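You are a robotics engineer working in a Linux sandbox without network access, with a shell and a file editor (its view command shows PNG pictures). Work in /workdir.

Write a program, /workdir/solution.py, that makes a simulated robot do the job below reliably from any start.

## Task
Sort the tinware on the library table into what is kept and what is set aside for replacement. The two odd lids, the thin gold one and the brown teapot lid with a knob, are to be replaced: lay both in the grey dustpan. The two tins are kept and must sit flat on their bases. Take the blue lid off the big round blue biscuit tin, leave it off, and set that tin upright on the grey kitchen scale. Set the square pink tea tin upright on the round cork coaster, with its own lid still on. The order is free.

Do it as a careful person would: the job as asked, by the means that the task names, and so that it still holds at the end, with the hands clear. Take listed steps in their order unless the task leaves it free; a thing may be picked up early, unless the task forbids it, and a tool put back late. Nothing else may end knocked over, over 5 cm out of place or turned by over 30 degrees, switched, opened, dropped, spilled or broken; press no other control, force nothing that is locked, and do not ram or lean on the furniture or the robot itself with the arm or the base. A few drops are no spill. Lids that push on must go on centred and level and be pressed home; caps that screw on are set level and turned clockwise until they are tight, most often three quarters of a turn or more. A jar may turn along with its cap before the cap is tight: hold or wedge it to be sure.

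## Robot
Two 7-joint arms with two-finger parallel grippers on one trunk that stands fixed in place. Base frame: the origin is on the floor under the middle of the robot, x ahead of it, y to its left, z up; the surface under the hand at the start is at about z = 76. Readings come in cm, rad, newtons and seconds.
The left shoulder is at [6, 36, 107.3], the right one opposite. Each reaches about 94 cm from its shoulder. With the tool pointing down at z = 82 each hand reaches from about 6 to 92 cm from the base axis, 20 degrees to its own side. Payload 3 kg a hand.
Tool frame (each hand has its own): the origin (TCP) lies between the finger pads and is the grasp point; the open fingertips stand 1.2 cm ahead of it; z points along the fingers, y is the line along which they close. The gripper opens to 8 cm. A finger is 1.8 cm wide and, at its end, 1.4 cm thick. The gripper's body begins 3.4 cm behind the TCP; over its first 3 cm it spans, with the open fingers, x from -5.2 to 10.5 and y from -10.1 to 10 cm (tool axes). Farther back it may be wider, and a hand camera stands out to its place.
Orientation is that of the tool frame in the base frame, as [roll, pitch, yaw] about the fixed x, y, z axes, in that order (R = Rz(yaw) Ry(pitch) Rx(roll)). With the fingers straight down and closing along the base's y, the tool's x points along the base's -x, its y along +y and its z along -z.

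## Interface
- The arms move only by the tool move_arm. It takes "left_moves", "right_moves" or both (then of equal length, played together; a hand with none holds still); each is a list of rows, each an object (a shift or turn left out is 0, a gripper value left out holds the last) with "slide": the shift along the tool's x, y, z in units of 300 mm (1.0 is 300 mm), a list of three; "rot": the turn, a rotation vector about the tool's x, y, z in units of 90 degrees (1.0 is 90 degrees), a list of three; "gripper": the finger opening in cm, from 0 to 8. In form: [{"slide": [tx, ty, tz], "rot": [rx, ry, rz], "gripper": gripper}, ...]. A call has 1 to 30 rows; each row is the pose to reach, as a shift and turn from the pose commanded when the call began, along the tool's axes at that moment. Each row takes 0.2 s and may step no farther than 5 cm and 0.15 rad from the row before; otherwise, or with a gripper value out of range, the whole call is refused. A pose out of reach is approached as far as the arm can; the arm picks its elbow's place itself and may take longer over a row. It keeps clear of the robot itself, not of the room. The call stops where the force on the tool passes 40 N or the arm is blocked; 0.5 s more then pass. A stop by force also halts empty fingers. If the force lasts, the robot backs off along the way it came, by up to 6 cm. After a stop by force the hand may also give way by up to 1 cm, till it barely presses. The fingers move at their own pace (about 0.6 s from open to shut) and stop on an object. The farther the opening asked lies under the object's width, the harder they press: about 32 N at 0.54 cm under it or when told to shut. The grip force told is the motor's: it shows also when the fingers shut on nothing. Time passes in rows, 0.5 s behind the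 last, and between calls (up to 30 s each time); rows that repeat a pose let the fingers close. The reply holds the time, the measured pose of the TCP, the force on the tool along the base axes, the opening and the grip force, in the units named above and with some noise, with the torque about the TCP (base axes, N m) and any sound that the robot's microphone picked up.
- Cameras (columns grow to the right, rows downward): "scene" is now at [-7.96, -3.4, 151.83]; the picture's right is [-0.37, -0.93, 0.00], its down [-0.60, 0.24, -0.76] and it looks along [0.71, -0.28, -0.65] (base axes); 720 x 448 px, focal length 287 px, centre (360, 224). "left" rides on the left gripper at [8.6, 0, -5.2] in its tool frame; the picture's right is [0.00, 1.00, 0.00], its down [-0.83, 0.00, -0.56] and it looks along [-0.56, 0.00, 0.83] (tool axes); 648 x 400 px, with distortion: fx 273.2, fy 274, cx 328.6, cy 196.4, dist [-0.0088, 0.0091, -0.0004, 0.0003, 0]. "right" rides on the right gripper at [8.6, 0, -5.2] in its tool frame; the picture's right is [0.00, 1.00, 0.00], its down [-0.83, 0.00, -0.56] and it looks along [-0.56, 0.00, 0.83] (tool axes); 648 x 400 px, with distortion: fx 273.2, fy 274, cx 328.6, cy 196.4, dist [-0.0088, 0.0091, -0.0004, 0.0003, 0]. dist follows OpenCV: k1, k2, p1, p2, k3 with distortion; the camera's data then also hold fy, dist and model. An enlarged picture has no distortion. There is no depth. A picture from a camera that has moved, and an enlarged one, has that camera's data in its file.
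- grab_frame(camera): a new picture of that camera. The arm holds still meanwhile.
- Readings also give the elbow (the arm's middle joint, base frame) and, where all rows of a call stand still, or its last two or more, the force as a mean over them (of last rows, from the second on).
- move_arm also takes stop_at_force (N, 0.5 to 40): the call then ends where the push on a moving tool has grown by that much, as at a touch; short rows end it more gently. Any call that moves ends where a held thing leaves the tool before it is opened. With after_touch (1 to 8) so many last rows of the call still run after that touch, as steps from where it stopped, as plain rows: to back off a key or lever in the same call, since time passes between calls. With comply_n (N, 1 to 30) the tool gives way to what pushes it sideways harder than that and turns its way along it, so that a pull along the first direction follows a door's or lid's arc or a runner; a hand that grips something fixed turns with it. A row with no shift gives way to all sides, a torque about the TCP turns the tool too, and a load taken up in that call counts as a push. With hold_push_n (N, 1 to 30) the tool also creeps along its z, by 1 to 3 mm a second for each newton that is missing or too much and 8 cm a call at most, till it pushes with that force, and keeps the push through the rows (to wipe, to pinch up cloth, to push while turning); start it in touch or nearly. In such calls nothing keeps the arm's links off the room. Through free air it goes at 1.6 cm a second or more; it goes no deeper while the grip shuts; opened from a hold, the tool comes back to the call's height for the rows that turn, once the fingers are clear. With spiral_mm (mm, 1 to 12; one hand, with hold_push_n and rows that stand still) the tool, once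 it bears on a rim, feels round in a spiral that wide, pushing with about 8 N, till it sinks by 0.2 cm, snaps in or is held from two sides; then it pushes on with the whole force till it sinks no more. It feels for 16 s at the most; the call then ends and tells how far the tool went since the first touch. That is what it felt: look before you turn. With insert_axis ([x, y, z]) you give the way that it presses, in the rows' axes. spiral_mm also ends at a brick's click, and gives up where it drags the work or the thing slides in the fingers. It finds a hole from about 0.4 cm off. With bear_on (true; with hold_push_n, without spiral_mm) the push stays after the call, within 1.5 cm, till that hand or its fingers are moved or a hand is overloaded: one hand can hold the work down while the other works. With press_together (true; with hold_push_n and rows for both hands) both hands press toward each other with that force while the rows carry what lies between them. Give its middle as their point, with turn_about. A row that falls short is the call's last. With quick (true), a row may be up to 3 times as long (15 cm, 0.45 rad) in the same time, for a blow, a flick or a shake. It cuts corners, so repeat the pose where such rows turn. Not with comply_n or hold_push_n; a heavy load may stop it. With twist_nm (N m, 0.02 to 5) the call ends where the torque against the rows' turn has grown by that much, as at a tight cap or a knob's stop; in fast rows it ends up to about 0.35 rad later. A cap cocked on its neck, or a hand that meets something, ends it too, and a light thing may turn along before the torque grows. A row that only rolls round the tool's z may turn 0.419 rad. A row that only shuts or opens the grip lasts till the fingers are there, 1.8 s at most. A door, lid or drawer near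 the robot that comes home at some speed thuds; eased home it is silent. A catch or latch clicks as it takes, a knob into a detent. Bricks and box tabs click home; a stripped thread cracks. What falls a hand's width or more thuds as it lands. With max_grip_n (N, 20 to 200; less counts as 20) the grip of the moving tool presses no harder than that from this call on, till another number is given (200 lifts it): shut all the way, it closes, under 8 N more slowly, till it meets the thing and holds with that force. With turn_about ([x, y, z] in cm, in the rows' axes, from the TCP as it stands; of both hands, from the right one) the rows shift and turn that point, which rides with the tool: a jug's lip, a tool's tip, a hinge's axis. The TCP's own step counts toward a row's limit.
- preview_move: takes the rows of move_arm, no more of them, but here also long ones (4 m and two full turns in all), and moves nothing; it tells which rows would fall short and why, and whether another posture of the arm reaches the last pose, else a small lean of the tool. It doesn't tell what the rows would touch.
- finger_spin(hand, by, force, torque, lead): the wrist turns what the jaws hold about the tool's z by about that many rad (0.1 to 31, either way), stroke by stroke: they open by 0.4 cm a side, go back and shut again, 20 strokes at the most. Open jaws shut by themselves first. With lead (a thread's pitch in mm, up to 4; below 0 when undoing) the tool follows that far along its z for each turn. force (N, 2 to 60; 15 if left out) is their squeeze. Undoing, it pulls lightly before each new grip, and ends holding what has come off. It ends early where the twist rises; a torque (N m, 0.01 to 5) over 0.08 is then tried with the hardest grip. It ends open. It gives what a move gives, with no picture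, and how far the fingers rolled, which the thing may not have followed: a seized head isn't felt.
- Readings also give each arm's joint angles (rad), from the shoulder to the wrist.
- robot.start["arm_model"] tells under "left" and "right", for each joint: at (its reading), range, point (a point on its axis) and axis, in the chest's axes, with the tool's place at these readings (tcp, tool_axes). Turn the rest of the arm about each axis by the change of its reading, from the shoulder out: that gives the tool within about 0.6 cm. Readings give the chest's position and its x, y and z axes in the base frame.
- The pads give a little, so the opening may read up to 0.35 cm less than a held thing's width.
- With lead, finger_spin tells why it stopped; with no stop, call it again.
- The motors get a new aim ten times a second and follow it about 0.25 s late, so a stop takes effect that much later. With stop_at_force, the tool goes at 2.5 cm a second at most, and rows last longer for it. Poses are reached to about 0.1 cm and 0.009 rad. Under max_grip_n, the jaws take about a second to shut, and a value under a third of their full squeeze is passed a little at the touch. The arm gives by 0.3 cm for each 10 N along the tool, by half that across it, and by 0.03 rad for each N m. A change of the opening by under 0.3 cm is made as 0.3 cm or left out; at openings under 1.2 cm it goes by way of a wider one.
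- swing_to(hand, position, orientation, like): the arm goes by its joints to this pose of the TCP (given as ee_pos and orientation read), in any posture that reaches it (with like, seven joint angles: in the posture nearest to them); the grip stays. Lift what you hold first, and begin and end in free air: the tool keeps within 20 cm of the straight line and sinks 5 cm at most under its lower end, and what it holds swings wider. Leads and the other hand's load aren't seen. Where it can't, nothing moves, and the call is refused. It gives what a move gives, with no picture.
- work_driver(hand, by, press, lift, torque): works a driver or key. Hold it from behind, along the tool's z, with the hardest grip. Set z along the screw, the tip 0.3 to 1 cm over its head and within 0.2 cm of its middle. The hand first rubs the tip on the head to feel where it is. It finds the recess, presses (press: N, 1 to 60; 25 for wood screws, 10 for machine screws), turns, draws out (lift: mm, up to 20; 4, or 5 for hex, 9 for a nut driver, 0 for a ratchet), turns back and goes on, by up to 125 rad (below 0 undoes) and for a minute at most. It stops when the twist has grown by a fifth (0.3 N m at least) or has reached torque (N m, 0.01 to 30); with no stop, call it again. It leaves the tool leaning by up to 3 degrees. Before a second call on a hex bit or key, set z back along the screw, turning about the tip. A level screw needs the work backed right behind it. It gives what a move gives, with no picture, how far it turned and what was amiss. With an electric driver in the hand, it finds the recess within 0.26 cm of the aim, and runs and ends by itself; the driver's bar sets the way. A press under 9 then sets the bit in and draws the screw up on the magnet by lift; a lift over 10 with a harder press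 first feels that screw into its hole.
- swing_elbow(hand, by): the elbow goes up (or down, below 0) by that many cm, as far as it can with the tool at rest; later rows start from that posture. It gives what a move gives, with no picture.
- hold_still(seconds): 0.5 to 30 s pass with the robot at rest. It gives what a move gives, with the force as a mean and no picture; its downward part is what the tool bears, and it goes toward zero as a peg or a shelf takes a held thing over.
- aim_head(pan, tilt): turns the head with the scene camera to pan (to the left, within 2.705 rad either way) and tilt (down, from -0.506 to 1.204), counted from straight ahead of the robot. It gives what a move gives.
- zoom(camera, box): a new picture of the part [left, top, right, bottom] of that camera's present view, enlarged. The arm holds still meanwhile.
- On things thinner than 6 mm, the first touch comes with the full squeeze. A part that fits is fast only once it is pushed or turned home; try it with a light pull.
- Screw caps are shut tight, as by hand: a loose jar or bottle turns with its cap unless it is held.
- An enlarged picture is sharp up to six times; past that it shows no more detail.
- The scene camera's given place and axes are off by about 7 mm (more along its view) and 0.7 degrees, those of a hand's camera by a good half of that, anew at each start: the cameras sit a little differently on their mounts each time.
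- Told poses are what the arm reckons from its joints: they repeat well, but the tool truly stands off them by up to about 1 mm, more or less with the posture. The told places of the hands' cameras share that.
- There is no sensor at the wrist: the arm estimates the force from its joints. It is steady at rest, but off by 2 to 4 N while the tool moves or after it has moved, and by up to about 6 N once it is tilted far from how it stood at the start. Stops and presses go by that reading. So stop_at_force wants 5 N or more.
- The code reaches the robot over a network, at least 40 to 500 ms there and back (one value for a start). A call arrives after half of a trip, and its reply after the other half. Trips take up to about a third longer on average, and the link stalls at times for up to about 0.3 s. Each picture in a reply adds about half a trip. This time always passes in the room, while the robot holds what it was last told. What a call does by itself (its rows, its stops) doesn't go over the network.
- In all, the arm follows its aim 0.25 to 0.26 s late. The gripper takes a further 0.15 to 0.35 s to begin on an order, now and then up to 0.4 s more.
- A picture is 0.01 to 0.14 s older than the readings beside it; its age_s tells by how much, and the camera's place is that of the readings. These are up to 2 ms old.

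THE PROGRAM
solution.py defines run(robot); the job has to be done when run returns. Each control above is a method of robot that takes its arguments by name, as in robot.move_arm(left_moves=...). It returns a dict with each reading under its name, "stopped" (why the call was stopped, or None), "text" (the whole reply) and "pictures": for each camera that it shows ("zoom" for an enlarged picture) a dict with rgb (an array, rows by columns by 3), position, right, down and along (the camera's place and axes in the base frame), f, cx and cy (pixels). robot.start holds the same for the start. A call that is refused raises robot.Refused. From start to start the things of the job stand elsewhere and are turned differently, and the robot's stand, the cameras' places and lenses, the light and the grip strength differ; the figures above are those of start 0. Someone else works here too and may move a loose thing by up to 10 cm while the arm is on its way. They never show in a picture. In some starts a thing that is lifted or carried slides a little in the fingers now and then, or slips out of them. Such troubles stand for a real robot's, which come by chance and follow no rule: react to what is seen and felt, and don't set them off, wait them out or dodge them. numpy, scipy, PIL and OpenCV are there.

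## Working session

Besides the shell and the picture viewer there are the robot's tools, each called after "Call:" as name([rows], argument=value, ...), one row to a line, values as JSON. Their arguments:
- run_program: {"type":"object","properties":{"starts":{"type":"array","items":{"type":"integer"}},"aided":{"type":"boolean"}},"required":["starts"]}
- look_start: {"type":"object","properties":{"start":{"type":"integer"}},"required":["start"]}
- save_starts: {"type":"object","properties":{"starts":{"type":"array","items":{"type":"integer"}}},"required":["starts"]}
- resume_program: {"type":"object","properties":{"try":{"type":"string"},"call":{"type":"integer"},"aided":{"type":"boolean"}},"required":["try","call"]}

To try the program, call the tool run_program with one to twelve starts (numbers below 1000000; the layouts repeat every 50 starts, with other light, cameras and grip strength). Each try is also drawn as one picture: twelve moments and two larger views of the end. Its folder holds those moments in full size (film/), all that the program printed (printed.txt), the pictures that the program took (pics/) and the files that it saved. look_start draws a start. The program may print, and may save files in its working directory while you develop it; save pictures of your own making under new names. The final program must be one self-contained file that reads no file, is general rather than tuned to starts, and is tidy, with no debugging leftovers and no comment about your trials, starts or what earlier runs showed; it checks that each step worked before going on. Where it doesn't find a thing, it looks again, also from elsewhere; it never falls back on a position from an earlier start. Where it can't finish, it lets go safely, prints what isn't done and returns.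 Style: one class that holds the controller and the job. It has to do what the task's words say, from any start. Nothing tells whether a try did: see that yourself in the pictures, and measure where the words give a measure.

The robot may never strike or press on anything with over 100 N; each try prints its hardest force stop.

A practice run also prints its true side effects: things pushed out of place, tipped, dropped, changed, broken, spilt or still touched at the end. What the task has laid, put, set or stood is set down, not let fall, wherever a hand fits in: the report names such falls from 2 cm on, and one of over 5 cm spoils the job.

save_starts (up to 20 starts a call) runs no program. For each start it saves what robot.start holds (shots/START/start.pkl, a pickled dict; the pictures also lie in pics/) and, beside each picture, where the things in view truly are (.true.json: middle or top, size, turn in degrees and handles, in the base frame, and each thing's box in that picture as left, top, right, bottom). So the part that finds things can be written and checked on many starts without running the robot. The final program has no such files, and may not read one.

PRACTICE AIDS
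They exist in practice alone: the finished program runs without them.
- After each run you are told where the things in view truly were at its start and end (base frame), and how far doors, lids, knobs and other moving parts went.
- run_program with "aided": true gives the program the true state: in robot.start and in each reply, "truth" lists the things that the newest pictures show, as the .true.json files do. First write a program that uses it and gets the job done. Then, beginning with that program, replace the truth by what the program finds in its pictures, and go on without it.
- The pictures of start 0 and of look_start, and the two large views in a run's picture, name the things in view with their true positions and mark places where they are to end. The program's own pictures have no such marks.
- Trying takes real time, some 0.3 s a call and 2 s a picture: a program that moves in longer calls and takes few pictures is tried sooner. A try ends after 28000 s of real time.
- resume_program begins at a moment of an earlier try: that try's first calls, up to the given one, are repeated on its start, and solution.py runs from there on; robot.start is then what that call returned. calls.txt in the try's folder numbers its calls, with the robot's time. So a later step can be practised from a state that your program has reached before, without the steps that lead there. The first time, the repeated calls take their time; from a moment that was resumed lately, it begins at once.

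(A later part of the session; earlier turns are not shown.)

```bash
cd /workdir && ls && python3 dev/sum.py 029 | head -100
```

```text
__pycache__
dev
pics
runs
shots
solution.py
start0
== 029_start200
   END gold [3.4, 6.8] z76.3 teapot [0.6, -4.8] z76.3 blue [-31.6, -41.4] z76.0 biscuit [0.3, 0.5] z77.8 tea [0.0, 0.0] z76.6 tealid [0.0, 0.0, 9.8]
   plans gold:l4 teapot:r3 blue:l0 biscuit:l2 tea:l0 | touches 0.42 -0.09 0.01 -0.14 -0.02 0.07 -0.12 | previews failed 1
== 029_start201
   STOP left at [37.13, 54.65, 109.78, 0.29, 0.0, 0.0] to [38.0, 62.0, 110.0, 0.3, 0.0, 0.0] short call 45 survey
   !! moved teapot lid [64.6, -11.6, 76.0, -1.97, 0.0] [69.4, -12.1, 76.0, -1.97, 0.0] call 54 approach teapot lid
   !! moved teapot lid [69.4, -12.1, 76.0, -1.97, 0.0] [70.6, -12.2, 76.0, -1.97, 0.0] call 55 approach teapot lid
   approach False ([-5.92, 0.45, 0.0],) shows 0.56 -0.07 call 55
   SWING swing_elbow right None [-1.1, -0.5, 0.4, 2.4, 0.2, 1.2, -0.6] -> [-0.9, -0.4, 0.2, 2.4, 0.1, 1.1, -0.5] [38.05, -62.02, 110.01] call 66
   SWING swing_to right None [-0.9, -0.4, 0.2, 2.4, 0.1, 1.1, -0.5] -> [-0.4, -0.5, -0.3, 2.4, -0.1, 1.1, -0.3] [38.03, -61.99, 110.01] call 67
   FIND teapot lid LEAN 16s [0.0, 0.0] right True 0.68 ([0.12, -0.09, 0.0],) call 67 survey
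   !! moved gold lid [34.7, -36.5, 76.3, -1.55, 0.0] [34.0, -43.8, 76.3, -1.75, 0.0] call 80 held teapot lid
   !! moved dustpan [39.8, -36.6, 76.0, 1.68, 0.0] [39.0, -45.1, 76.0, 1.48, 0.0] call 80 held teapot lid
   SWING swing_elbow right None [-1.0, -0.5, 0.3, 2.4, 0.2, 1.1, -0.5] -> [-1.0, -0.5, 0.3, 2.4, 0.2, 1.1, -0.5] [37.91, -61.97, 109.92] call 103
   SWING swing_to right None [-1.0, -0.5, 0.3, 2.4, 0.2, 1.1, -0.5] -> [-0.4, -0.4, -0.3, 2.4, -0.1, 1.1, -0.3] [38.04, -62.0, 110.02] call 104
   FIND teapot lid LEAN 5s [0.0, 0.0] right True 0.62 ([0.2, -0.03, 0.0],) call 104 survey
   END gold [0.9, 5.1] z76.3 teapot [0.6, -5.0] z76.3 blue [-31.9, -41.8] z76.0 biscuit [0.4, 0.4] z77.8 tea [0.2, 0.1] z76.6 tealid [0.0, 0.0, 9.8]
   plans gold:l2 teapot:r2 teapot:r23 teapot:r24 blue:l0 biscuit:l5 tea:r-0 | touches 0.30 -0.06 1.52 1.13 0.66 -0.12 0.00 0.09 0.19 | previews failed 0
== 029_start203
   SWING swing_elbow right None [-1.2, -0.5, 0.4, 2.4, 0.2, 1.2, -0.6] -> [-1.0, -0.4, 0.3, 2.4, 0.1, 1.1, -0.5] [38.03, -62.07, 109.97] call 164
   SWING swing_to right None [-1.0, -0.4, 0.3, 2.4, 0.1, 1.1, -0.5] -> [-0.3, -0.5, -0.3, 2.4, -0.2, 1.1, -0.3] [38.02, -62.0, 110.01] call 165
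   FIND coaster scene False 0.28 ([-0.14, 0.07, 0.0],) call 167 survey
   END gold [0.3, 5.2] z76.3 teapot [0.4, -4.7] z76.3 blue [-34.6, -26.0] z76.0 biscuit [0.2, 0.8] z77.8 tea [-0.0, 0.4] z76.6 tealid [0.0, 0.0, 9.8]
   plans gold:r1 teapot:l3 blue:l0 biscuit:l3 tea:r0 | touches 0.37 -0.39 0.15 -0.14 -0.06 -0.20 -0.54 | previews failed 0
== 029_start205
   END gold [0.5, -5.1] z76.3 teapot [0.3, 4.9] z76.3 blue [-47.1, -21.6] z76.0 biscuit [0.3, 0.7] z77.8 tea [-0.1, 0.4] z76.6 tealid [0.0, 0.0, 9.8]
   plans gold:l2 teapot:l1 blue:l0 biscuit:l2 tea:r-0 | touches 0.19 -0.28 0.08 -0.19 -0.09 0.14 -0.23 | previews failed 0
== 029_start206
   END gold [0.4, 4.9] z76.3 teapot [0.4, -5.1] z76.3 blue [-35.7, -37.9] z76.0 biscuit [0.3, 0.6] z77.8 tea [-0.1, -0.0] z76.6 tealid [0.0, 0.0, 9.8]
   plans gold:l2 teapot:l0 blue:l1 biscuit:l1 tea:r-0 | touches 0.34 -0.19 0.11 -0.11 -0.01 0.11 -0.11 | previews failed 0
== 029_start208
   approach True ([-0.53, 0.01, 0.0], 'yaw', -0.1) shows 0.84 0.81 0.68 call 138
   SWING swing_elbow right None [-1.2, -0.5, 0.5, 2.4, 0.2, 1.2, -0.6] -> [-1.0, -0.4, 0.3, 2.4, 0.1, 1.1, -0.5] [38.31, -62.14, 110.04] call 169
   SWING swing_to right None [-1.0, -0.4, 0.3, 2.4, 0.1, 1.1, -0.5] -> [-0.3, -0.5, -0.4, 2.4, -0.2, 1.1, -0.2] [38.0, -62.02, 109.98] call 170
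   END gold [0.3, 5.0] z76.3 teapot [3.1, -6.5] z76.4 blue [-31.9, -41.0] z76.0 biscuit [-0.1, 0.4] z77.8 tea [-0.1, 0.0] z76.6 tealid [0.0, 0.0, 9.8]
   plans gold:r1 teapot:l8 blue:l0 biscuit:l4 tea:r0 | touches 0.31 -0.34 0.07 -0.12 -0.03 -0.25 -0.03 | previews failed 1
== 029_start211
   STOP left at [38.4, 62.06, 110.49, 0.3, 0.0, 0.01] to [38.0, 62.0, 110.0, 0.3, 0.0, 0.0] short call 126 survey
   END gold [0.4, 5.0] z76.3 teapot [0.7, -4.9] z76.3 blue [-38.2, -36.0] z76.0 biscuit [0.3, 0.2] z77.8 tea [-0.1, -0.2] z76.6 tealid [0.0, 0.0, 9.8]
   plans gold:l1 teapot:l2 blue:l0 biscuit:l3 tea:l-0 | touches 0.41 -0.06 0.10 -0.14 -0.05 0.24 0.16 | previews failed 0
== 029_start212
   END gold [0.3, 5.0] z76.3 teapot [0.6, -4.9] z76.3 blue [-31.7, -41.7] z76.0 biscuit [0.5, 0.5] z77.8 tea [0.0, -0.3] z76.6 tealid [0.0, 0.0, 9.8]
   plans gold:l2 teapot:r2 blue:l0 biscuit:l3 tea:l0 | touches 0.41 0.15 0.06 -0.10 -0.01 0.06 -0.09 | previews failed 0
== 029_start213
   END gold [0.5, 5.0] z76.3 teapot [0.6, -4.9] z76.3 blue [-31.6, -41.3] z76.0 biscuit [0.3, 0.6] z77.8 tea [-0.1, 0.1] z76.6 tealid [0.0, 0.0, 9.8]
   plans gold:l1 teapot:r2 blue:l0 biscuit:l5 tea:l0 | touches 0.24 -0.40 0.12 -0.20 -0.11 0.17 -0.11 | previews failed 0
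== 029_start215
   STOP left at [56.54, 22.4, 88.11, 1.05, 0.0, 0.0] to [56.5, 22.41, 88.1, 1.05, 0.0, 0.0] row 5 the held thing left the tool call 105 held biscuit tin
   in_hand False w 0.0 f 26.7 [0.9, 9.43, 6.2] ([0.85, -0.71, 5.91],)  call 105
   END gold [0.5, 5.1] z76.3 teapot [0.6, -5.0] z76.3 blue [-34.5, -39.0] z76.0 biscuit [0.2, 0.4] z77.8 tea [0.1, -0.1] z76.6 tealid [0.0, 0.0, 9.8]
   plans gold:l1 teapot:r1 blue:l0 biscuit:l5 biscuit:l5 tea:l0 | touches 0.45 -0.17 0.13 -0.09 0.53 -0.05 -0.15 | previews failed 0
== 029_start218
   SWING swing_elbow left None [0.6, -1.0, -1.0, 2.4, -0.8, 1.4, 0.3] -> [-0.3, -0.5, -0.4, 2.4, -0.2, 1.1, -0.2] [37.79, 62.03, 109.81] call 67
   SWING swing_to left None [-0.3, -0.5, -0.4, 2.4, -0.2, 1.1, -0.2] -> [-0.2, -0.5, -0.4, 2.4, -0.2, 1.2, -0.2] [38.02, 61.94, 110.0] call 68
   END gold [0.6, 5.5] z76.3 teapot [0.6, -4.7] z76.3 blue [-46.6, -24.3] z76.0 biscuit [0.3, 0.2] z77.8 tea [-0.1, -0.3] z76.6 tealid [0.0, 0.0, 9.8]
   plans gold:l1 teapot:l3 blue:l0 biscuit:l2 tea:r0 | touches 0.43 0.02 0.02 -0.14 0.20 0.21 0.11 | previews failed 0
== 029_start219
   END gold [0.3, 4.7] z76.3 teapot [3.5, -6.7] z76.4 blue [-31.3, -41.4] z76.0 biscuit [0.5, 0.8] z77.8 tea [0.1, -0.1] z76.6 tealid [0.0, 0.0, 9.8]
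   plans gold:l1 teapot:l2 blue:l0 biscuit:l2 tea:r-0 | touches 0.39 0.04 0.09 -0.14 -0.05 0.32 -0.04 | previews failed 0
```

```bash
cd /workdir && ls runs/029_start201 && cat runs/029_start201/log.txt | head -300
```

```text
calls.txt
film
film.png
log.txt
pics
plan_022.pkl
plan_049.pkl
plan_067.pkl
plan_104.pkl
plan_127.pkl
plan_149.pkl
plan_187.pkl
printed.txt
relief_022.png
relief_049.png
relief_067.png
relief_104.png
relief_127.png
relief_149.png
relief_187.png
relief_225.png
solution.py
truth.json
view_026.pkl
view_028.pkl
view_033.pkl
view_036.pkl
view_039.pkl
view_053.pkl
view_055.pkl
view_060.pkl
view_062.pkl
view_064.pkl
view_072.pkl
view_074.pkl
view_077.pkl
view_097.pkl
view_099.pkl
view_101.pkl
view_109.pkl
view_111.pkl
view_114.pkl
view_131.pkl
view_133.pkl
view_138.pkl
view_153.pkl
view_155.pkl
view_158.pkl
view_161.pkl
view_163.pkl
view_165.pkl
view_167.pkl
view_169.pkl
view_171.pkl
view_173.pkl
view_175.pkl
view_177.pkl
view_179.pkl
view_191.pkl
view_193.pkl
view_196.pkl
view_200.pkl
view_202.pkl
view_204.pkl
view_206.pkl
view_208.pkl
view_210.pkl
view_212.pkl
view_214.pkl
mounts 2048 [-0.7, 0.24, -0.3, 0.12, -0.06, -0.62] [0.08, -0.21, -0.12, 0.21, -0.07, 0.21] [0.29, -0.18, 0.22, -0.39, 0.05, -0.17]
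mounts 2065 [-0.75, 0.24, -0.32, 0.12, -0.09, -0.62] [0.07, -0.21, -0.12, 0.22, -0.08, 0.21] [0.29, -0.19, 0.21, -0.38, 0.05, -0.18]
survey t=43 call 22 tea tin 0.85, biscuit tin 0.91, blue lid 0.88, dustpan 0.82, scale 0.78, gold lid 0.90, teapot lid 0.67, coaster 0.91 
plan gold lid {'hand': 'left', 'tilt': 0.0, 'offset': [0.0, 4.35, 1.4], 'goal': [34.74, -36.55, 76.35], 'start': 0.26, 'end': 0.26, 'entry': 0.0, 'exit': 0.0, 'cost': 1.86, 'cramped': 0.0}
  touch 0.30
  approach True ([0.15, 0.03, 0.15], 'tilt', 4.0) shows 0.93 0.92 0.70 call 33
  in_hand True w 0.17 f 32.5 [0.1, 4.35, 1.7] ([-0.04, -0.01, 0.19], 'tilt', 4.0) shows 0.82 call 36
  route 31 top 10.1
  in_hand True w 0.17 f 31.9 [0.0, 4.35, 1.7] ([0.04, 0.01, 0.16], 'tilt', 4.0) shows 0.75 call 39
  touch -0.06
  STOP left {'sink': 3.0} at [37.13, 54.65, 109.78, 0.29, 0.0, 0.0] to [38.0, 62.0, 110.0, 0.3, 0.0, 0.0] time: 94.5 left_ee_pos: [37.13, 54.65, 109.78] left_orientation: [3.141, 0.0, -2.847] left_contact_force: [2.6, -1.2, 0.5] left_moment: [0.04, 0.08, 0.0] left_width: 2.38 left_grip_force: 0.1 left_joint angles: [0.255, -0.782, -0.672, 2.552, -0.475,  call 45 survey
survey t=99 call 49 tea tin 0.86, biscuit tin 0.94, blue lid 0.91, dustpan 0.82, scale 0.78, gold lid 0.92, teapot lid 0.68, coaster 0.91 
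plan teapot lid {'hand': 'right', 'tilt': 0.0, 'offset': [0.0, 0.0, 3.6], 'goal': [44.67, -35.49, 76.35], 'start': -1.05, 'end': -0.52, 'entry': 0.0, 'exit': 0.0, 'cost': 1.61, 'cramped': 0.0}
  !! moved teapot lid [64.6, -11.6, 76.0, -1.97, 0.0] [69.4, -12.1, 76.0, -1.97, 0.0] call 54 approach teapot lid
  !! moved teapot lid [69.4, -12.1, 76.0, -1.97, 0.0] [70.6, -12.2, 76.0, -1.97, 0.0] call 55 approach teapot lid
  approach False ([-5.92, 0.45, 0.0],) shows 0.56 -0.07 call 55
  SWING swing_elbow right None [-1.1, -0.5, 0.4, 2.4, 0.2, 1.2, -0.6] -> [-0.9, -0.4, 0.2, 2.4, 0.1, 1.1, -0.5] [38.05, -62.02, 110.01] call 66
  SWING swing_to right None [-0.9, -0.4, 0.2, 2.4, 0.1, 1.1, -0.5] -> [-0.4, -0.5, -0.3, 2.4, -0.1, 1.1, -0.3] [38.03, -61.99, 110.01] call 67
  FIND teapot lid LEAN 16s [0.0, 0.0] right True 0.68 ([0.12, -0.09, 0.0],) call 67 survey
survey t=150 call 67 tea tin 0.86, biscuit tin 0.94, blue lid 0.91, dustpan 0.82, scale 0.78, gold lid 0.92, teapot lid 0.69, coaster 0.91, teapot lid 0.68, teapot lid 0.68 
plan teapot lid {'hand': 'right', 'tilt': 0.4, 'offset': [0.0, 0.0, 3.8], 'goal': [44.68, -35.47, 76.35], 'start': 2.09, 'end': 1.05, 'entry': 0.0, 'exit': 0.0, 'cost': 23.36, 'cramped': 0.0}
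  approach True ([0.11, -0.01, 0.0],) shows 0.54 0.60 0.58 call 77
  in_hand True w 1.88 f 31.9 [0.0, 0.0, 3.8]   call 79
  route 29 top 1.8
  !! moved gold lid [34.7, -36.5, 76.3, -1.55, 0.0] [34.0, -43.8, 76.3, -1.75, 0.0] call 80 held teapot lid
  !! moved dustpan [39.8, -36.6, 76.0, 1.68, 0.0] [39.0, -45.1, 76.0, 1.48, 0.0] call 80 held teapot lid
  in_hand True w 1.85 f 31.6 [0.0, 0.0, 3.8]   call 80
  touch 1.52
  in_hand True w 1.85 f 31.7 [0.0, 0.0, 3.8]   call 84
  route 29 top 1.9
  in_hand True w 1.85 f 32.0 [0.0, 0.0, 3.8]   call 85
  touch 1.13
  SWING swing_elbow right None [-1.0, -0.5, 0.3, 2.4, 0.2, 1.1, -0.5] -> [-1.0, -0.5, 0.3, 2.4, 0.2, 1.1, -0.5] [37.91, -61.97, 109.92] call 103
  SWING swing_to right None [-1.0, -0.5, 0.3, 2.4, 0.2, 1.1, -0.5] -> [-0.4, -0.4, -0.3, 2.4, -0.1, 1.1, -0.3] [38.04, -62.0, 110.02] call 104
  FIND teapot lid LEAN 5s [0.0, 0.0] right True 0.62 ([0.2, -0.03, 0.0],) call 104 survey
survey t=236 call 104 tea tin 0.85, biscuit tin 0.94, blue lid 0.91, dustpan 0.67, scale 0.78, gold lid 0.92, teapot lid 0.71, coaster 0.91, teapot lid 0.62, teapot lid 0.62 
plan teapot lid {'hand': 'right', 'tilt': 0.4, 'offset': [0.0, 0.0, 3.8], 'goal': [44.0, -44.92, 76.35], 'start': 2.09, 'end': 0.52, 'entry': 0.0, 'exit': 0.0, 'cost': 23.64, 'cramped': 0.0}
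  approach True ([0.12, -0.04, 0.0],) shows 0.54 0.61 0.62 call 114
  in_hand True w 1.88 f 32.0 [0.0, 0.0, 3.8]   call 116
  route 35 top 4.8
  in_hand True w 1.88 f 32.7 [0.0, 0.0, 3.8]   call 118
  touch 0.66
survey t=282 call 127 tea tin 0.86, biscuit tin 0.94, blue lid 0.91, dustpan 0.76, scale 0.78, gold lid 0.92, teapot lid 0.93, coaster 0.91 
plan blue lid {'hand': 'left', 'tilt': 0.0, 'offset': [0.0, 0.0, 3.2], 'goal': [51.0, 44.0, 76.0], 'start': -0.26, 'end': -0.26, 'entry': 0.0, 'exit': 0.0, 'cost': 0.29, 'cramped': 0.0}
  touch -0.12
  approach True ([0.18, -0.06, 0.0],) shows 0.94 0.90 0.81 call 138
  in_hand True w 2.01 f 31.6 [0.0, 0.0, 3.2]   call 140
  route 14 top 10.7
  in_hand True w 2.01 f 32.0 [0.0, 0.0, 3.2]   call 141
  touch 0.00
survey t=329 call 149 tea tin 0.86, biscuit tin 0.92, blue lid 0.92, dustpan 0.76, scale 0.78, gold lid 0.92, teapot lid 0.92, coaster 0.91 
plan biscuit tin {'hand': 'left', 'tilt': 0.0, 'offset': [0.0, 9.47, 6.2], 'goal': [90.12, 9.32, 77.8], 'start': 1.05, 'end': 1.05, 'entry': 0.0, 'exit': 0.0, 'cost': 4.75, 'cramped': 0.0}
  approach True ([0.02, -0.12, 0.0],) shows 0.89 0.85 0.76 call 158
  in_hand True w 0.3 f 31.4 [0.7, 9.44, 6.3] ([0.09, -0.08, 0.27], 'tilt', 1.0) shows 0.69 call 161
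  route 19 top 5.8
  in_hand True w 0.3 f 32.2 [0.8, 9.44, 6.2] ([0.0, -0.14, 0.24], 'tilt', 1.0) shows 0.70 call 163
  in_hand True w 0.3 f 31.9 [0.8, 9.44, 6.2] ([-0.03, -0.18, 0.27], 'tilt', 1.0) shows 0.69 call 165
  in_hand True w 0.3 f 32.4 [0.8, 9.44, 6.2] ([0.03, -0.14, 0.3], 'tilt', 1.0) shows 0.70 call 167
  in_hand True w 0.3 f 32.1 [0.8, 9.44, 6.2] ([-0.06, -0.13, 0.46], 'tilt', 1.0) shows 0.69 call 169
  in_hand True w 0.3 f 32.5 [0.7, 9.44, 6.3] ([0.0, -0.1, 0.34], 'tilt', 1.0) shows 0.70 call 171
  in_hand True w 0.3 f 32.0 [0.6, 9.45, 6.4] ([0.1, -0.01, 0.22], 'tilt', 1.0) shows 0.70 call 173
  in_hand True w 0.3 f 32.0 [0.6, 9.45, 6.4] ([0.1, 0.08, 0.2], 'tilt', 1.0) shows 0.70 call 175
  in_hand True w 0.3 f 32.0 [0.6, 9.45, 6.4] ([0.13, -0.02, 0.21], 'tilt', 1.0) shows 0.67 call 177
  in_hand True w 0.3 f 31.3 [0.8, 9.44, 6.2] ([-0.03, -0.14, 0.49], 'tilt', 1.0) shows 0.66 call 179
  touch 0.09
survey t=389 call 187 tea tin 0.86, biscuit tin 0.88, blue lid 0.92, dustpan 0.76, scale 0.46, gold lid 0.92, teapot lid 0.92, coaster 0.91 
plan tea tin {'hand': 'right', 'tilt': 0.0, 'offset': [0.0, 0.0, 8.7], 'goal': [59.94, 1.95, 76.6], 'start': 1.12, 'end': 1.05, 'entry': -1.0, 'exit': -1.0, 'cost': -0.12, 'cramped': 0.0}
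  approach True ([0.01, 0.03, 0.0], 'yaw', -0.6) shows 0.91 0.87 0.70 call 197
  in_hand True w 7.36 f 32.2 [0.1, 0.0, 8.6] ([-0.05, -0.05, -0.04],) shows 0.75 call 200
  route 15 top 1.5
  in_hand True w 7.36 f 32.3 [0.1, 0.0, 8.5] ([-0.04, 0.0, 0.06], 'tilt', 1.0) shows 0.75 call 202
  in_hand True w 7.36 f 32.7 [0.1, 0.0, 8.5] ([-0.09, -0.03, 0.17], 'tilt', 1.0) shows 0.74 call 204
  in_hand True w 7.36 f 31.4 [-0.2, 0.0, 8.4] ([0.12, 0.23, 0.2],) shows 0.75 call 206
  in_hand True w 7.36 f 32.1 [-0.2, 0.0, 8.5] ([0.08, 0.22, 0.15],) shows 0.75 call 208
  in_hand True w 7.36 f 31.9 [-0.3, 0.0, 8.5] ([0.15, 0.27, 0.15],) shows 0.75 call 210
  in_hand True w 7.36 f 32.6 [-0.3, 0.0, 8.5] ([0.14, 0.25, 0.15],) shows 0.75 call 212
  in_hand True w 7.36 f 32.1 [-0.2, 0.0, 8.4] ([0.16, 0.23, 0.17],) shows 0.75 call 214
  touch 0.19
survey t=449 call 225 tea tin 0.83, biscuit tin 0.88, blue lid 0.92, dustpan 0.74, scale 0.44, gold lid 0.92, teapot lid 0.92, coaster 0.51 
END gold lid [0.9, 5.1] z76.3 t0 teapot lid [0.6, -5.0] z76.3 t0 blue lid [-31.9, -41.8] z76.0 t0 biscuit tin [0.4, 0.4] z77.8 t0 tea tin [0.2, 0.1] z76.6 t0 tealid [0.0, 0.0, 9.8]
```

```bash
cd /workdir && sed -n 1,520p dev/main.py
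```

```text
"""Sort the tinware: the odd lids into the dustpan, the tins onto the scale and the coaster.

Lengths are in cm and angles in rad.  A hand's pose is (x, y, z, yaw, tilt, roll), with the fingers
straight down at tilt and roll 0.  A thing's pose is (x, y, z of its foot, yaw, lean about x, lean about y).
"""
import itertools

import cv2
import numpy as np
from scipy import ndimage
from scipy.optimize import least_squares
from scipy.spatial.transform import Rotation

POT, GOLD, COVER = "teapot lid", "gold lid", "blue lid"
TIN, TEA = "biscuit tin", "tea tin"
PAN, SCALE, COASTER = "dustpan", "scale", "coaster"
LIDS = (POT, GOLD, COVER)

# What is moved, in the order of work, and what it is put on.
JOB = {GOLD: PAN, POT: PAN, COVER: None, TIN: SCALE, TEA: COASTER}
TRIES = 8

TABLE = 76.0
CRUISE = 102.0
HANDS = {"left": 1, "right": -1}
CAMERAS = ("scene", "left", "right")
UP = np.eye(6)[2]
GRID = np.stack(np.meshgrid(np.arange(10.0, 111), np.arange(-75.0, 76), indexing="ij"), -1)

# A tone is (greyness, pinkness, brightness) in log colour, counted from the table's wood.
TONE_AXES = np.float32([[-0.65, 0.76, 0], [-0.11, -1.41, 1], [0.76, 0.65, 0]])
COLOURS = {
    "wood": ((-0.4, -0.1, -3.0), (0.45, 0.1, 0.5)),
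    "brown": ((-0.3, -0.08, -1.3), (0.4, 0.1, 0.0)),
    "gold": ((-0.1, -0.5, -1.0), (0.55, -0.08, 1.5)),
    "blue": ((0.95, -0.1, -2.0), (1.8, 0.4, 1.0)),
    "pink": ((0.1, 0.35, -1.5), (0.9, 0.9, 1.5)),
    "cork": ((0.08, -0.14, 0.2), (0.45, -0.01, 1.2)),
    "grey": ((0.58, -0.08, -0.05), (0.9, 0.09, 0.9)),
    "black": ((0.45, -0.12, -3.0), (1.1, 0.15, -0.05)),
}

# The level outlines of each thing: half length, half width, corner radius, middle, colour within.
OUTLINES = {
    TEA: [(3.75, 3.75, 1.5, (0, 0, 11.5), "pink"), (3.67, 3.67, 1.45, (0, 0, 0.1), None)],
    TIN: [(9.7, 9.7, 9.7, (0, 0, 8.37), None), (9.76, 9.76, 9.76, (0, 0, 0.15), None)],
    COVER: [(10, 10, 10, (0, 0, 1.35), "blue"), (1, 1, 1, (0, 0, 3.0), None)],
    PAN: [(7.75, 12.1, 0.1, (0.9, 0, 0.3), "grey"), (2.15, 12.1, 0.1, (11, 0, 0.25), "black"),
          (6.5, 1.1, 1.1, (-14.3, 0, 5.1), "grey"), (10.8, 12.3, 0.1, (2.55, 0, 0.1), None)],
    SCALE: [(10.9, 8.45, 1.8, (-1.8, 0, 1.75), "grey"), (1.2, 3, 0.1, (-10.3, 0, 1.8), None),
            (0.9, 0.9, 0.9, (-10.3, -5.5, 1.9), None)],
    GOLD: [(4.35, 4.35, 4.35, (0, 0, 0.85), "gold")],
    POT: [(4.3, 4.3, 4.3, (0, 0, 0.9), "brown")],
    COASTER: [(5, 5, 5, (0, 0, 0.55), "cork")],
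}
# Radius and height of the things that count as round obstacles.
SIZES = {POT: (4.3, 4.0), GOLD: (4.4, 1.2), COVER: (10.1, 1.8), TIN: (9.8, 8.5), TEA: (5.2, 11.6),
         COASTER: (5.0, 0.6)}
# The turn after which a thing that is not round looks the same again.
PERIODS = {TEA: np.pi / 2, PAN: 2 * np.pi, SCALE: 2 * np.pi}
# What a thing can rest on: the base, the half size of its top and the height that it gives.
BASES = {POT: [(PAN, 11, 0.35), (COASTER, 4, 0.6)],
         GOLD: [(PAN, 11, 0.35), (COASTER, 4, 0.6), (TEA, 3.5, 11.55), (COVER, 9, 1.45)],
         COVER: [(TIN, 9, 7.9), (TIN, 1.5, 7.1)], TIN: [(SCALE, 8, 1.8)], TEA: [(COASTER, 4, 0.6)]}
HIDDEN_BY = {POT: (TEA, TIN), COVER: (GOLD, TEA), TIN: (TEA,), PAN: (GOLD, POT, TEA),
             SCALE: (TIN, TEA, PAN), COASTER: (TEA, TIN)}

# Each grasp: how far the fingers are from the thing's middle and above its foot; the opening on the
# way in; the widths that tell of a good hold; how far the thing can slide down in it; and how high
# it is carried over whatever lies under it.
GRASPS = {
    GOLD: dict(radius=4.35, depth=1.4, opening=2.4, widths=(-0.1, 0.7), slack=0.8, clearance=1.2),
    POT: dict(radius=0, depth=3.6, opening=5.0, widths=(1.4, 2.3), slack=0, clearance=1.2),
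    COVER: dict(radius=0, depth=3.2, opening=5.0, widths=(1.5, 2.4), slack=0, clearance=2.2),
    TIN: dict(radius=9.47, depth=6.2, opening=3.2, widths=(0.12, 1.2), slack=3.5, clearance=3.8),
    TEA: dict(radius=0, depth=8.7, opening=8.0, widths=(6.9, 7.7), slack=2.0, clearance=0.9),
}
# The tea tin's lid is wider than the jaws open, so they slide in under it from this far aside.
SLIDE = 6.4
# Points on the underside of the gripper's body and of its camera, in the tool frame.
GRIPPER_BODY = ([(x, y, -3.4) for x in range(-4, 5, 2) for y in range(-10, 11, 2)]
                + [(-5.4, y, -4.0) for y in range(-10, 11, 2)]
                + [(x, y, -3.4) for x in (6.5, 8.5, 10.5) for y in (-2, 0, 2)])


class TinwareSorter:
    """The controller of the arms and cameras, and the job that is done with them."""

    def __init__(self, robot):
        self.robot = robot
        self.reading = robot.start
        self.aim = {hand: np.zeros(6) for hand in HANDS}
        self.aim = {hand: self.sensed(hand) for hand in HANDS}
        self.mounts = {camera: np.zeros(6) for camera in CAMERAS}
        self.wood = {}
        self.overview = None
        self.at = {}
        self.missing = set()
        self.set_down = set()
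        self.tried = {name: [] for name in JOB}
        self.clutter = np.full(GRID.shape[:2], TABLE)
        self.void = np.zeros(GRID.shape[:2], bool)
        self.random = np.random.default_rng(0)

    # ------------------------------------------------------------------ geometry

    @staticmethod
    def way(angle):
        return np.stack([np.cos(angle), np.sin(angle)], -1)

    @staticmethod
    def wrap(angle, period=2 * np.pi):
        return (angle + period / 2) % period - period / 2

    @staticmethod
    def hand_pose(x, y, z, yaw=0.0, tilt=0.0):
        return np.array([x, y, z, yaw, tilt, 0.0])

    @staticmethod
    def tool_axes(pose):
        return Rotation.from_euler("ZYX", pose[3:]).as_matrix() * [-1, 1, -1]

    @staticmethod
    def thing_axes(pose):
        lean = Rotation.from_rotvec(pose[..., [4, 5, 5]] * [1, 1, 0])
        return (lean * Rotation.from_rotvec(pose[..., 3:4] * [0, 0, 1])).as_matrix()

    @staticmethod
    def turned(vectors, yaw):
        cos, sin = np.cos(yaw), np.sin(yaw)
        return vectors @ np.array([[cos, sin, 0], [-sin, cos, 0], [0, 0, 1]])

    def local(self, name, xy):
        """Places on the table, along and across the named thing from its middle."""
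        pose = self.at[name]
        return (xy - pose[:2]) @ self.way(pose[3]), (xy - pose[:2]) @ self.way(pose[3] + np.pi / 2)

    def apart(self, one, other):
        if one not in self.at or other not in self.at:
            return np.inf
        return np.linalg.norm(self.at[one][:2] - self.at[other][:2])

    def leans(self, name):
        """Whether the thing is a lid that is propped up too steeply to be carried as it lies."""
        return name in LIDS and np.hypot(*self.at[name][4:]) > 0.3

    def downhill(self, name):
        """The level way down the thing's slope, as long as its lean."""
        return self.at[name][[5, 4]] * [1, -1]

    def rest_height(self, name, xy):
        height = np.full(xy.shape[:-1], TABLE)
        for base, half, rise in BASES.get(name, ()):
            if base in self.at:
                on = np.abs(self.local(base, xy)).max(0) < half
                height = np.where(on, self.at[base][2] + rise, height)
        return height

    def ring(self, outline, density=1):
        """Evenly spread points of an outline, about its middle, and their outward normals."""
        length, width, corner = outline[:3]
        out = self.way(np.arange(0.5, 129) * np.pi / 64)
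        line = np.sign(out) * [length - corner, width - corner] + corner * out
        run = np.r_[0, np.cumsum(np.linalg.norm(np.diff(line, axis=0), axis=1))]
        marks = np.linspace(0, run[-1], 4 * density * int(1.7 * run[-1] ** 0.5), endpoint=False) + 0.3
        before, after = (np.c_[np.interp(at, run, line[:, 0]), np.interp(at, run, line[:, 1]), 0 * at]
                         for at in (marks - 0.05, marks + 0.05))
        return (before + after) / 2, np.cross(after - before, [0, 0, 10])

    def solid(self, name, margin):
        """Points whose hull holds the named thing."""
        rings = [(self.ring(outline), outline[3]) for outline in OUTLINES[name]]
        top = np.vstack([points + margin * out + middle for (points, out), middle in rings])
        if name == PAN:
            top = np.vstack([top[top[:, 0] > -8]] + [[x, y * (12.3 + margin), 5.5]
                                                     for x in (-8 - margin, -3) for y in (-1, 1)])
        points = np.vstack([top + [0, 0, margin], top * [1, 1, 0]])
        return self.at[name][:3] + points @ self.thing_axes(self.at[name]).T

    # ------------------------------------------------------------------ arms

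    def sensed(self, hand):
        axes = Rotation.from_euler("xyz", self.reading[hand + "_orientation"]).as_matrix()
        angles, aimed = Rotation.from_matrix(axes * [-1, 1, -1]).as_euler("ZYX"), self.aim[hand][3:]
        return np.r_[self.reading[hand + "_ee_pos"], aimed + self.wrap(angles - aimed)]

    def order(self, control, **arguments):
        """Give the arms an order and keep its readings; tell whether it was taken."""
        try:
            self.reading = control(**arguments)
        except self.robot.Refused:
            return False
        return True

    def row(self, hand, pose):
        axes = self.tool_axes(self.aim[hand])
        turn = Rotation.from_matrix(axes.T @ self.tool_axes(pose)).as_rotvec()
        return {"slide": ((pose[:3] - self.aim[hand][:3]) @ axes / 30).tolist(),
                "rot": (turn / (np.pi / 2)).tolist()}

    def move(self, hand, *path, pace=4.0, sink=4.0, guard=None):
        """Go straight from pose to pose, `pace` cm a row; tell whether the last was reached."""
        steps = [self.aim[hand]]
        for pose in path:
            leg = pose - steps[-1]
            rows = max(np.linalg.norm(leg[:3]) / pace, -leg[2] / sink, np.linalg.norm(leg[3:]) / 0.13)
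            steps.extend(np.linspace(steps[-1], pose, int(rows) + 2)[1:])
        limit = {"stop_at_force": guard} if guard else {}
        for first in range(1, len(steps), 30):
            part = steps[first:first + 30]
            rows = [self.row(hand, pose) for pose in part]
            if not self.order(self.robot.move_arm, **{hand + "_moves": rows}, **limit):
                return False
            self.aim[hand] = part[-1].copy()
            miss = self.sensed(hand) - part[-1]
            if self.reading["stopped"] or np.linalg.norm(miss[:3]) > 0.6 or np.abs(miss[3:]).max() > 0.04:
                self.aim[hand] += miss
                return False
            self.aim[hand] += 0.1 * miss
        return True

    def touch(self, hand, height, spread):
        """Feel down for something expected near `height`; tell how far above that it was met."""
        def down_to(z):
            return np.r_[self.aim[hand][:2], min(z, self.aim[hand][2]), self.aim[hand][3:]]

        if self.move(hand, down_to(height + spread), pace=0.3, guard=6):
            self.move(hand, down_to(height - spread), pace=0.1, guard=5)
        if self.aim[hand][2] > height + spread / 2:
            self.move(hand, down_to(height - spread), pace=0.1, guard=6)
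        return self.aim[hand][2] - height

    def grip(self, hand, opening):
        self.order(self.robot.move_arm, **{hand + "_moves": [{"gripper": opening}] * 2})
        if self.reading["stopped"]:
            self.aim[hand] = self.sensed(hand)

    def stretch(self, hand, pose):
        """How far the wrist is from the shoulder, and how far the hand is twisted on the arm."""
        fingers = self.tool_axes(pose)[:, 2]
        flange = pose[:3] - [6, 36 * HANDS[hand], 107.3] - 20.7 * fingers
        out = flange - fingers * (flange @ fingers)
        return (np.linalg.norm(flange - 8.8 * out / np.linalg.norm(out)),
                abs(pose[3] - np.arctan2(flange[1], flange[0])))

    def strain(self, hand, pose):
        """A cost that grows towards the limits of the arm, and steeply beyond them."""
        reach, twist = self.stretch(hand, pose)
        return (0.3 * max(0, reach - 65, 28 - reach) + 30 * max(0, reach - 70.8, 23.5 - reach)
                + 0.3 * twist + 100 * max(0, twist - 1.9))

    def within_reach(self, hand, pose):
        """The pose, shifted towards the shoulder or away from it till the arm has room."""
        pose = pose.copy()
        out = pose[:2] - [6, 36 * HANDS[hand]]
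        for _ in range(80):
            reach = self.stretch(hand, pose)[0]
            if 24 < reach < 70.3:
                break
            pose[:2] += (0.25 if reach < 40 else -0.25) * out / np.linalg.norm(out)
        return pose

    def travel(self, hand, pose):
        """Go to a pose in free air by way of a height that clears everything on the table."""
        here = self.aim[hand]
        corners = [here, here + max(0, CRUISE - here[2]) * UP, pose + max(0, CRUISE - pose[2]) * UP, pose]
        path = [self.within_reach(hand, step) for start, end in zip(corners, corners[1:])
                for step in np.linspace(start, end, int(np.linalg.norm(end - start) / 7.5) + 2)[1:]]
        return self.move(hand, *path, sink=3.0)

    def park(self, hand):
        """Put the hand aside, out of the head's view and of the other arm's way, and unwind the arm."""
        pose = self.hand_pose(38, 62 * HANDS[hand], 110, 0.3 * HANDS[hand])
        there = np.linalg.norm(self.aim[hand] - pose) < 1 or self.travel(hand, pose)
        if not there:
            ahead = self.aim[hand] + self.hand_pose(6, 0, max(2, 94 - self.aim[hand][2]))
            there = self.move(hand, self.within_reach(hand, ahead), pace=1, guard=10) and self.travel(hand, pose)
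        easy = self.robot.start[hand + "_joint angles"]
        if not there or np.abs(np.subtract(self.reading[hand + "_joint angles"], easy))[:3].max() > 1.1:
            self.order(self.robot.swing_elbow, hand=hand, by=25)
            orientation = Rotation.from_matrix(self.tool_axes(pose)).as_euler("xyz").tolist()
            if self.order(self.robot.swing_to, hand=hand, position=pose[:3].tolist(), orientation=orientation,
                          like=list(easy)):
                self.aim[hand] = pose
            self.aim[hand] = self.sensed(hand)

    # ------------------------------------------------------------------ cameras

    def develop(self, camera, shot):
        """Make a view of a picture: its lens, its place, its tones and the pixels that count."""
        lens = np.array([[shot["f"], 0, shot["cx"] - 0.5], [0, shot.get("fy", shot["f"]), shot["cy"] - 0.5],
                         [0, 0, 1]])
        rgb = np.asarray(shot["rgb"], np.float32)
        if shot.get("dist") is not None:
            rgb = cv2.undistort(rgb, lens, np.array(shot["dist"], float))
        clear = np.pad(np.ones(np.subtract(rgb.shape[:2], 6), np.uint8), 3)
        view = {"camera": camera, "lens": lens, "clear": clear, "edges": {},
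                "eye": np.array(shot["position"], float),
                "axes": np.array([shot["right"], shot["down"], shot["along"]], float)}
        if camera in HANDS:
            pose, half = self.sensed(camera), self.reading[camera + "_width"] / 2
            for side in (-1, 1):
                finger = [(x, side * (half + y), z) for x in (-1.2, 1.2)
                          for y, z in ((-0.25, 1.5), (1.7, 1.5), (-0.25, -1.2), (1, -3.4), (4, -3.4))]
                self.paint(view, clear, pose[:3] + finger @ self.tool_axes(pose).T, 0)
        colour = np.log(rgb + 4)
        if camera not in self.wood:
            table, seen = self.sample(view, colour, self.raised(GRID[20:75, 35:125], TABLE))
            self.wood[camera] = np.median(table[seen & (table[..., 0] - table[..., 2] > 0.5)], 0)
        view["tone"] = cv2.GaussianBlur((colour - self.wood[camera]) @ TONE_AXES, (0, 0), 1.0)
        return view

    def hand_view(self, hand):
        return self.develop(hand, self.robot.grab_frame(camera=hand)["pictures"][hand])

    def head_views(self):
        """Two enlarged views that cover the left and the right part of the table."""
        views = []
        for side in (1, -1):
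            corners = [(x, side * y, z) for x, z in ((18, TABLE), (102, TABLE + 12)) for y in (-10, 62)]
            pixels = np.clip(self.project(self.overview, np.array(corners, float)), 0,
                             self.overview["clear"].shape[::-1])
            box = [int(edge) for edge in (*pixels.min(0), *pixels.max(0))]
            views.append(self.develop("scene", self.robot.zoom(camera="scene", box=box)["pictures"]["zoom"]))
        return views

    @staticmethod
    def raised(xy, height):
        return np.concatenate([xy, np.full_like(xy[..., :1], height)], -1)

    def placed(self, view):
        """The camera's true place and axes: the told ones, corrected for its mount."""
        mount = self.mounts[view["camera"]]
        turn = cv2.Rodrigues(np.radians(mount[3:]))[0]
        return view["eye"] + mount[:3] @ view["axes"], turn @ view["axes"]

    def project(self, view, points):
        eye, axes = self.placed(view)
        rays = (points - eye) @ (view["lens"] @ axes).T
        return np.clip(rays[..., :2] / np.maximum(rays[..., 2:], 1e-3), -9999, 9999).astype(np.float32)

    def sample(self, view, image, points):
        """The image's values at a two-dimensional array of points, and whether each is in sight."""
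        pixels = self.project(view, points)
        return (cv2.remap(image, pixels, None, cv2.INTER_LINEAR),
                cv2.remap(view["clear"], pixels, None, cv2.INTER_NEAREST) > 0)

    def paint(self, view, image, points, value):
        eye, axes = self.placed(view)
        points = points[(points - eye) @ axes[2] > 1]
        if len(points) > 2:
            cv2.fillConvexPoly(image, cv2.convexHull(self.project(view, points).astype(np.int32)), value)

    def calibrate(self):
        """Find how the cameras sit on their mounts, from the wood's grain seen from many sides."""
        self.robot.aim_head(pan=0.0, tilt=0.82)
        views = []
        for hand in HANDS:
            self.park(hand)
        for hand, side in HANDS.items():
            for height, yaw, tilt in ((112, 0.0, 0.3), (104, -1.2, 0.0), (104, 1.2, 0.0)):
                self.travel(hand, self.hand_pose(48, 6 * side, height, yaw - 0.6 * side, tilt))
                views.append(self.hand_view(hand))
            self.park(hand)
        self.overview = self.develop("scene", self.robot.grab_frame(camera="scene")["pictures"]["scene"])
        views += self.head_views()
        for _ in range(2):
            self.fit_mounts(self.grain_matches(views))

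    def grain_matches(self, views):
        """For each pair of views, the rays of both towards the same patches of grain."""
        half, wide = 18, 48
        ground = self.raised(np.stack(np.meshgrid(np.arange(20, 95, 0.15), np.arange(-50, 50, 0.15),
                                                  indexing="ij"), -1), TABLE)
        maps = []
        for view in views:
            tone, seen = self.sample(view, view["tone"], ground)
            seen &= cv2.inRange(tone, *COLOURS["wood"]) > 0
            grain = tone[..., 2] - cv2.GaussianBlur(tone[..., 2], (0, 0), 5)
            grain /= np.sqrt(cv2.GaussianBlur(grain * grain, (0, 0), 10) + 1e-4)
            maps.append((view, grain * seen, cv2.blur(np.float32(seen), (2 * half, 2 * half)) > 0.97))
        matches = []
        for (one, grain, bare), (other, other_grain, other_bare) in itertools.combinations(maps, 2):
            found = []
            for i, j in np.argwhere((bare & other_bare)[wide:-wide:24, wide:-wide:24]) * 24 + wide:
                likeness = cv2.matchTemplate(other_grain[i - wide:i + wide, j - wide:j + wide],
                                             grain[i - half:i + half, j - half:j + half], cv2.TM_CCOEFF_NORMED)
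                _, best, _, (dj, di) = cv2.minMaxLoc(likeness)
                if best > 0.6:
                    found.append((ground[i, j], ground[i + di + half - wide, j + dj + half - wide]))
            if found:
                matches.append([(view, (points - self.placed(view)[0]) @ self.placed(view)[1].T)
                                for view, points in zip((one, other), np.swapaxes(found, 0, 1))])
        return matches

    def fit_mounts(self, matches):
        def landing(view, rays):
            eye, axes = self.placed(view)
            rays = rays @ axes
            return eye[:2] + rays[:, :2] * (TABLE - eye[2]) / rays[:, 2:]

        def gaps(mounts):
            self.mounts = dict(zip(CAMERAS, mounts.reshape(3, 6)))
            return np.concatenate([0.2 * mounts] + [(landing(*one) - landing(*other)).ravel()
                                                    for one, other in matches])

        mounts = np.concatenate([self.mounts[camera] for camera in CAMERAS])
        for loss, scale in (("soft_l1", 0.3), ("cauchy", 0.1)):
            mounts = least_squares(gaps, mounts, loss=loss, f_scale=scale, max_nfev=15).x
        self.mounts = dict(zip(CAMERAS, mounts.reshape(3, 6)))

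    # ------------------------------------------------------------------ finding things

    def prepared(self, name, view):
        """The view with the thing's colours marked and with what may hide it left out."""
        clear = view["clear"].copy()
        for other in HIDDEN_BY.get(name, ()):
            if other in self.at and other not in self.missing:
                self.paint(view, clear, self.solid(other, 0.4), 0)
        marks = {colour: cv2.inRange(view["tone"], *COLOURS[colour]) / np.float32(255)
                 for *_, colour in OUTLINES[name] if colour}
        return dict(view, clear=clear, **marks)

    @staticmethod
    def edges(view, blur):
        """The direction, as a doubled angle, and the strength of the edges round each pixel."""
        level = int(np.clip(2 * np.log2(blur), 0, 6))
        if level not in view["edges"]:
            blur = 2 ** (level / 2)
            tone = view["tone"] * np.float32([1.5, 1.5, 1])
            gx, gy = cv2.Sobel(tone, -1, 1, 0, scale=1 / 8), cv2.Sobel(tone, -1, 0, 1, scale=1 / 8)
            energy = np.dstack([part.sum(-1) for part in (gx * gx - gy * gy, 2 * gx * gy, gx * gx + gy * gy)])
            energy = blur * cv2.GaussianBlur(energy, (0, 0), blur)
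            view["edges"][level] = energy / (np.sqrt(energy[..., 2:]) + 1e-6)
        return view["edges"][level]

    def match(self, name, views, poses, slack, faint=0.012, doubt=1.0):
        """For each pose: how well edges follow the outlines, and how well the colours agree.

        Edges weaker than `faint` count less, and `doubt` is the weight of the parts out of sight.
        """
        axes = self.thing_axes(poses).transpose(0, 2, 1)
        fit = count = agree = probes = 0
        for outline in OUTLINES[name]:
            points, out = self.ring(outline, 3 if views[0]["camera"] in HANDS else 1)
            middle = poses[:, None, :3] + [outline[3]] @ axes
            points, out, along = middle + points @ axes, out @ axes, np.cross([0, 0, 0.05], out) @ axes
            edge = sights = due = 0
            for view in views:
                back = self.placed(view)[0] - points
                facing = ((back * out).sum(-1) > 0.03 * back[..., 2]) | (outline[3][2] > 0.22)
                # An outline that leans away from the camera shrinks to a line and tells little.
                worth = np.clip((back[:, :1] * axes[:, 2:]).sum(-1) / back[:, :1, 2] / 0.3 - 1, 0, 1)
                blur = slack * view["lens"][0, 0] / np.linalg.norm(back.mean((0, 1)))
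                field, seen = self.sample(view, self.edges(view, blur), points)
                u, v = np.moveaxis(self.project(view, points + along) - self.project(view, points), -1, 0)
                aligned = (field[..., 0] * (v * v - u * u) - field[..., 1] * 2 * u * v) / (u * u + v * v + 1e-9)
                edge += worth * (seen & facing) * aligned / (field[..., 2] + faint)
                sights += worth * (seen & facing)
                due |= facing
                for share in (0.5, 0.88) if outline[4] else ():
                    marks, seen = self.sample(view, view[outline[4]], middle + share * (points[:, ::2] - middle))
                    agree += (worth * seen * marks).sum(1)
                    probes += (worth * seen).sum(1)
            weights = due * np.where(sights, 1, doubt)
            fit += (weights * np.where(sights, edge / np.maximum(sights, 1), 0.15)).sum(1)
            count += weights.sum(1)
        return fit / count, np.minimum((agree + 2.1) / (probes + 3) / 0.7, 1)

    def score(self, name, views, poses, slack=0.15, doubt=1.0):
        edges, colours = self.match(name, views, np.atleast_2d(poses), slack, doubt=doubt)
        return edges * colours

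    def shows(self, name, view, pose):
        """Whether a close view bears out the thing's pose, as far as it can be seen from there."""
        sight = np.linspace(self.placed(view)[0], pose[:3] + OUTLINES[name][0][3], 30)
        hidden = (sight[:, 2] < self.under(self.widened(self.relief(name), 1), sight) - 0.3).any()
        return self.score(name, [view], pose, doubt=0.1)[0] > 0.3 or hidden

    def polish(self, name, views, pose, step, free=False):
        """Lay the outlines onto the edges near a pose; if `free`, in height and lean as well."""
        size = OUTLINES[name][0][1]
        spread = 0.7 * np.array([1, 1, free, (name in PERIODS) / size, free / size, free / size])
        while step > 0.03:
            poses = pose + step * spread * self.random.standard_normal((200, 6))
            fit = self.match(name, views, poses, 0.4 * step, 0.012 if step > 0.25 else 0.08)[0]
            pose = poses[np.argsort(-fit)[:12]].mean(0)
            step *= 0.8
        return pose

    def scan(self, name, views, middle, span, leaning):
        """The likeliest poses of a thing that lies, or leans, within `span` of a place on the table."""
        length, width, _, centre, colour = OUTLINES[name][0]
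        step = 1.6 if name in (PAN, SCALE) else 1.2 if leaning else 1.0 if name in (TIN, COVER) else 0.7
        line = np.arange(-span, span + step / 2, step)
        xy = np.stack(np.meshgrid(line, line), -1).reshape(-1, 2) + middle
        xy = xy[(xy[:, 0] > 18) & (xy[:, 0] < 102) & (np.abs(xy[:, 1]) < 62)]
        poses = np.c_[xy, self.rest_height(name, xy), np.zeros((len(xy), 3))]
        if name in PERIODS:
            probes = self.raised(0.7 * min(length, width) * self.way(np.arange(12) * np.pi / 6), centre[2])
            share = np.max([np.prod(self.sample(view, view[colour], poses[:, None, :3] + probes), 0).mean(1)
                            for view in views], 0)
            turns = np.outer(np.arange(0, PERIODS[name], np.pi / 18), np.eye(6)[3])
            poses = (poses[np.argsort(-share)[:500], None] + turns).reshape(-1, 6)
        elif leaning:
            leans = [(0, 0, width * np.sin(lean), 0, *lean * self.way(turn)) for lean in (0.3, 0.6, 0.9, 1.2)
                     for turn in np.linspace(0, 2 * np.pi, int(6 + 12 * lean), endpoint=False)]
            perches = [(0, 0, height, 0, 0, 0) for height in (0, 2, 4, 6)]
            poses = (poses[:, None] + (leans + perches)).reshape(-1, 6)
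        scores = np.concatenate([self.score(name, views, poses[first:first + 3000], 0.6 * step)
                                 for first in range(0, len(poses), 3000)])
        likeliest = []
        for _ in range(6 if leaning else 3):
            pose = poses[scores.argmax()]
            likeliest.append(self.polish(name, views, pose, step, free=leaning))
            near = np.linalg.norm(poses[:, :2] - pose[:2], axis=1) < 2.5
            scores[near & (np.cos(poses[:, 3] - pose[3]) > 0)] = -1
        return likeliest

    def find(self, name, views, middle, span, leaning=False):
```

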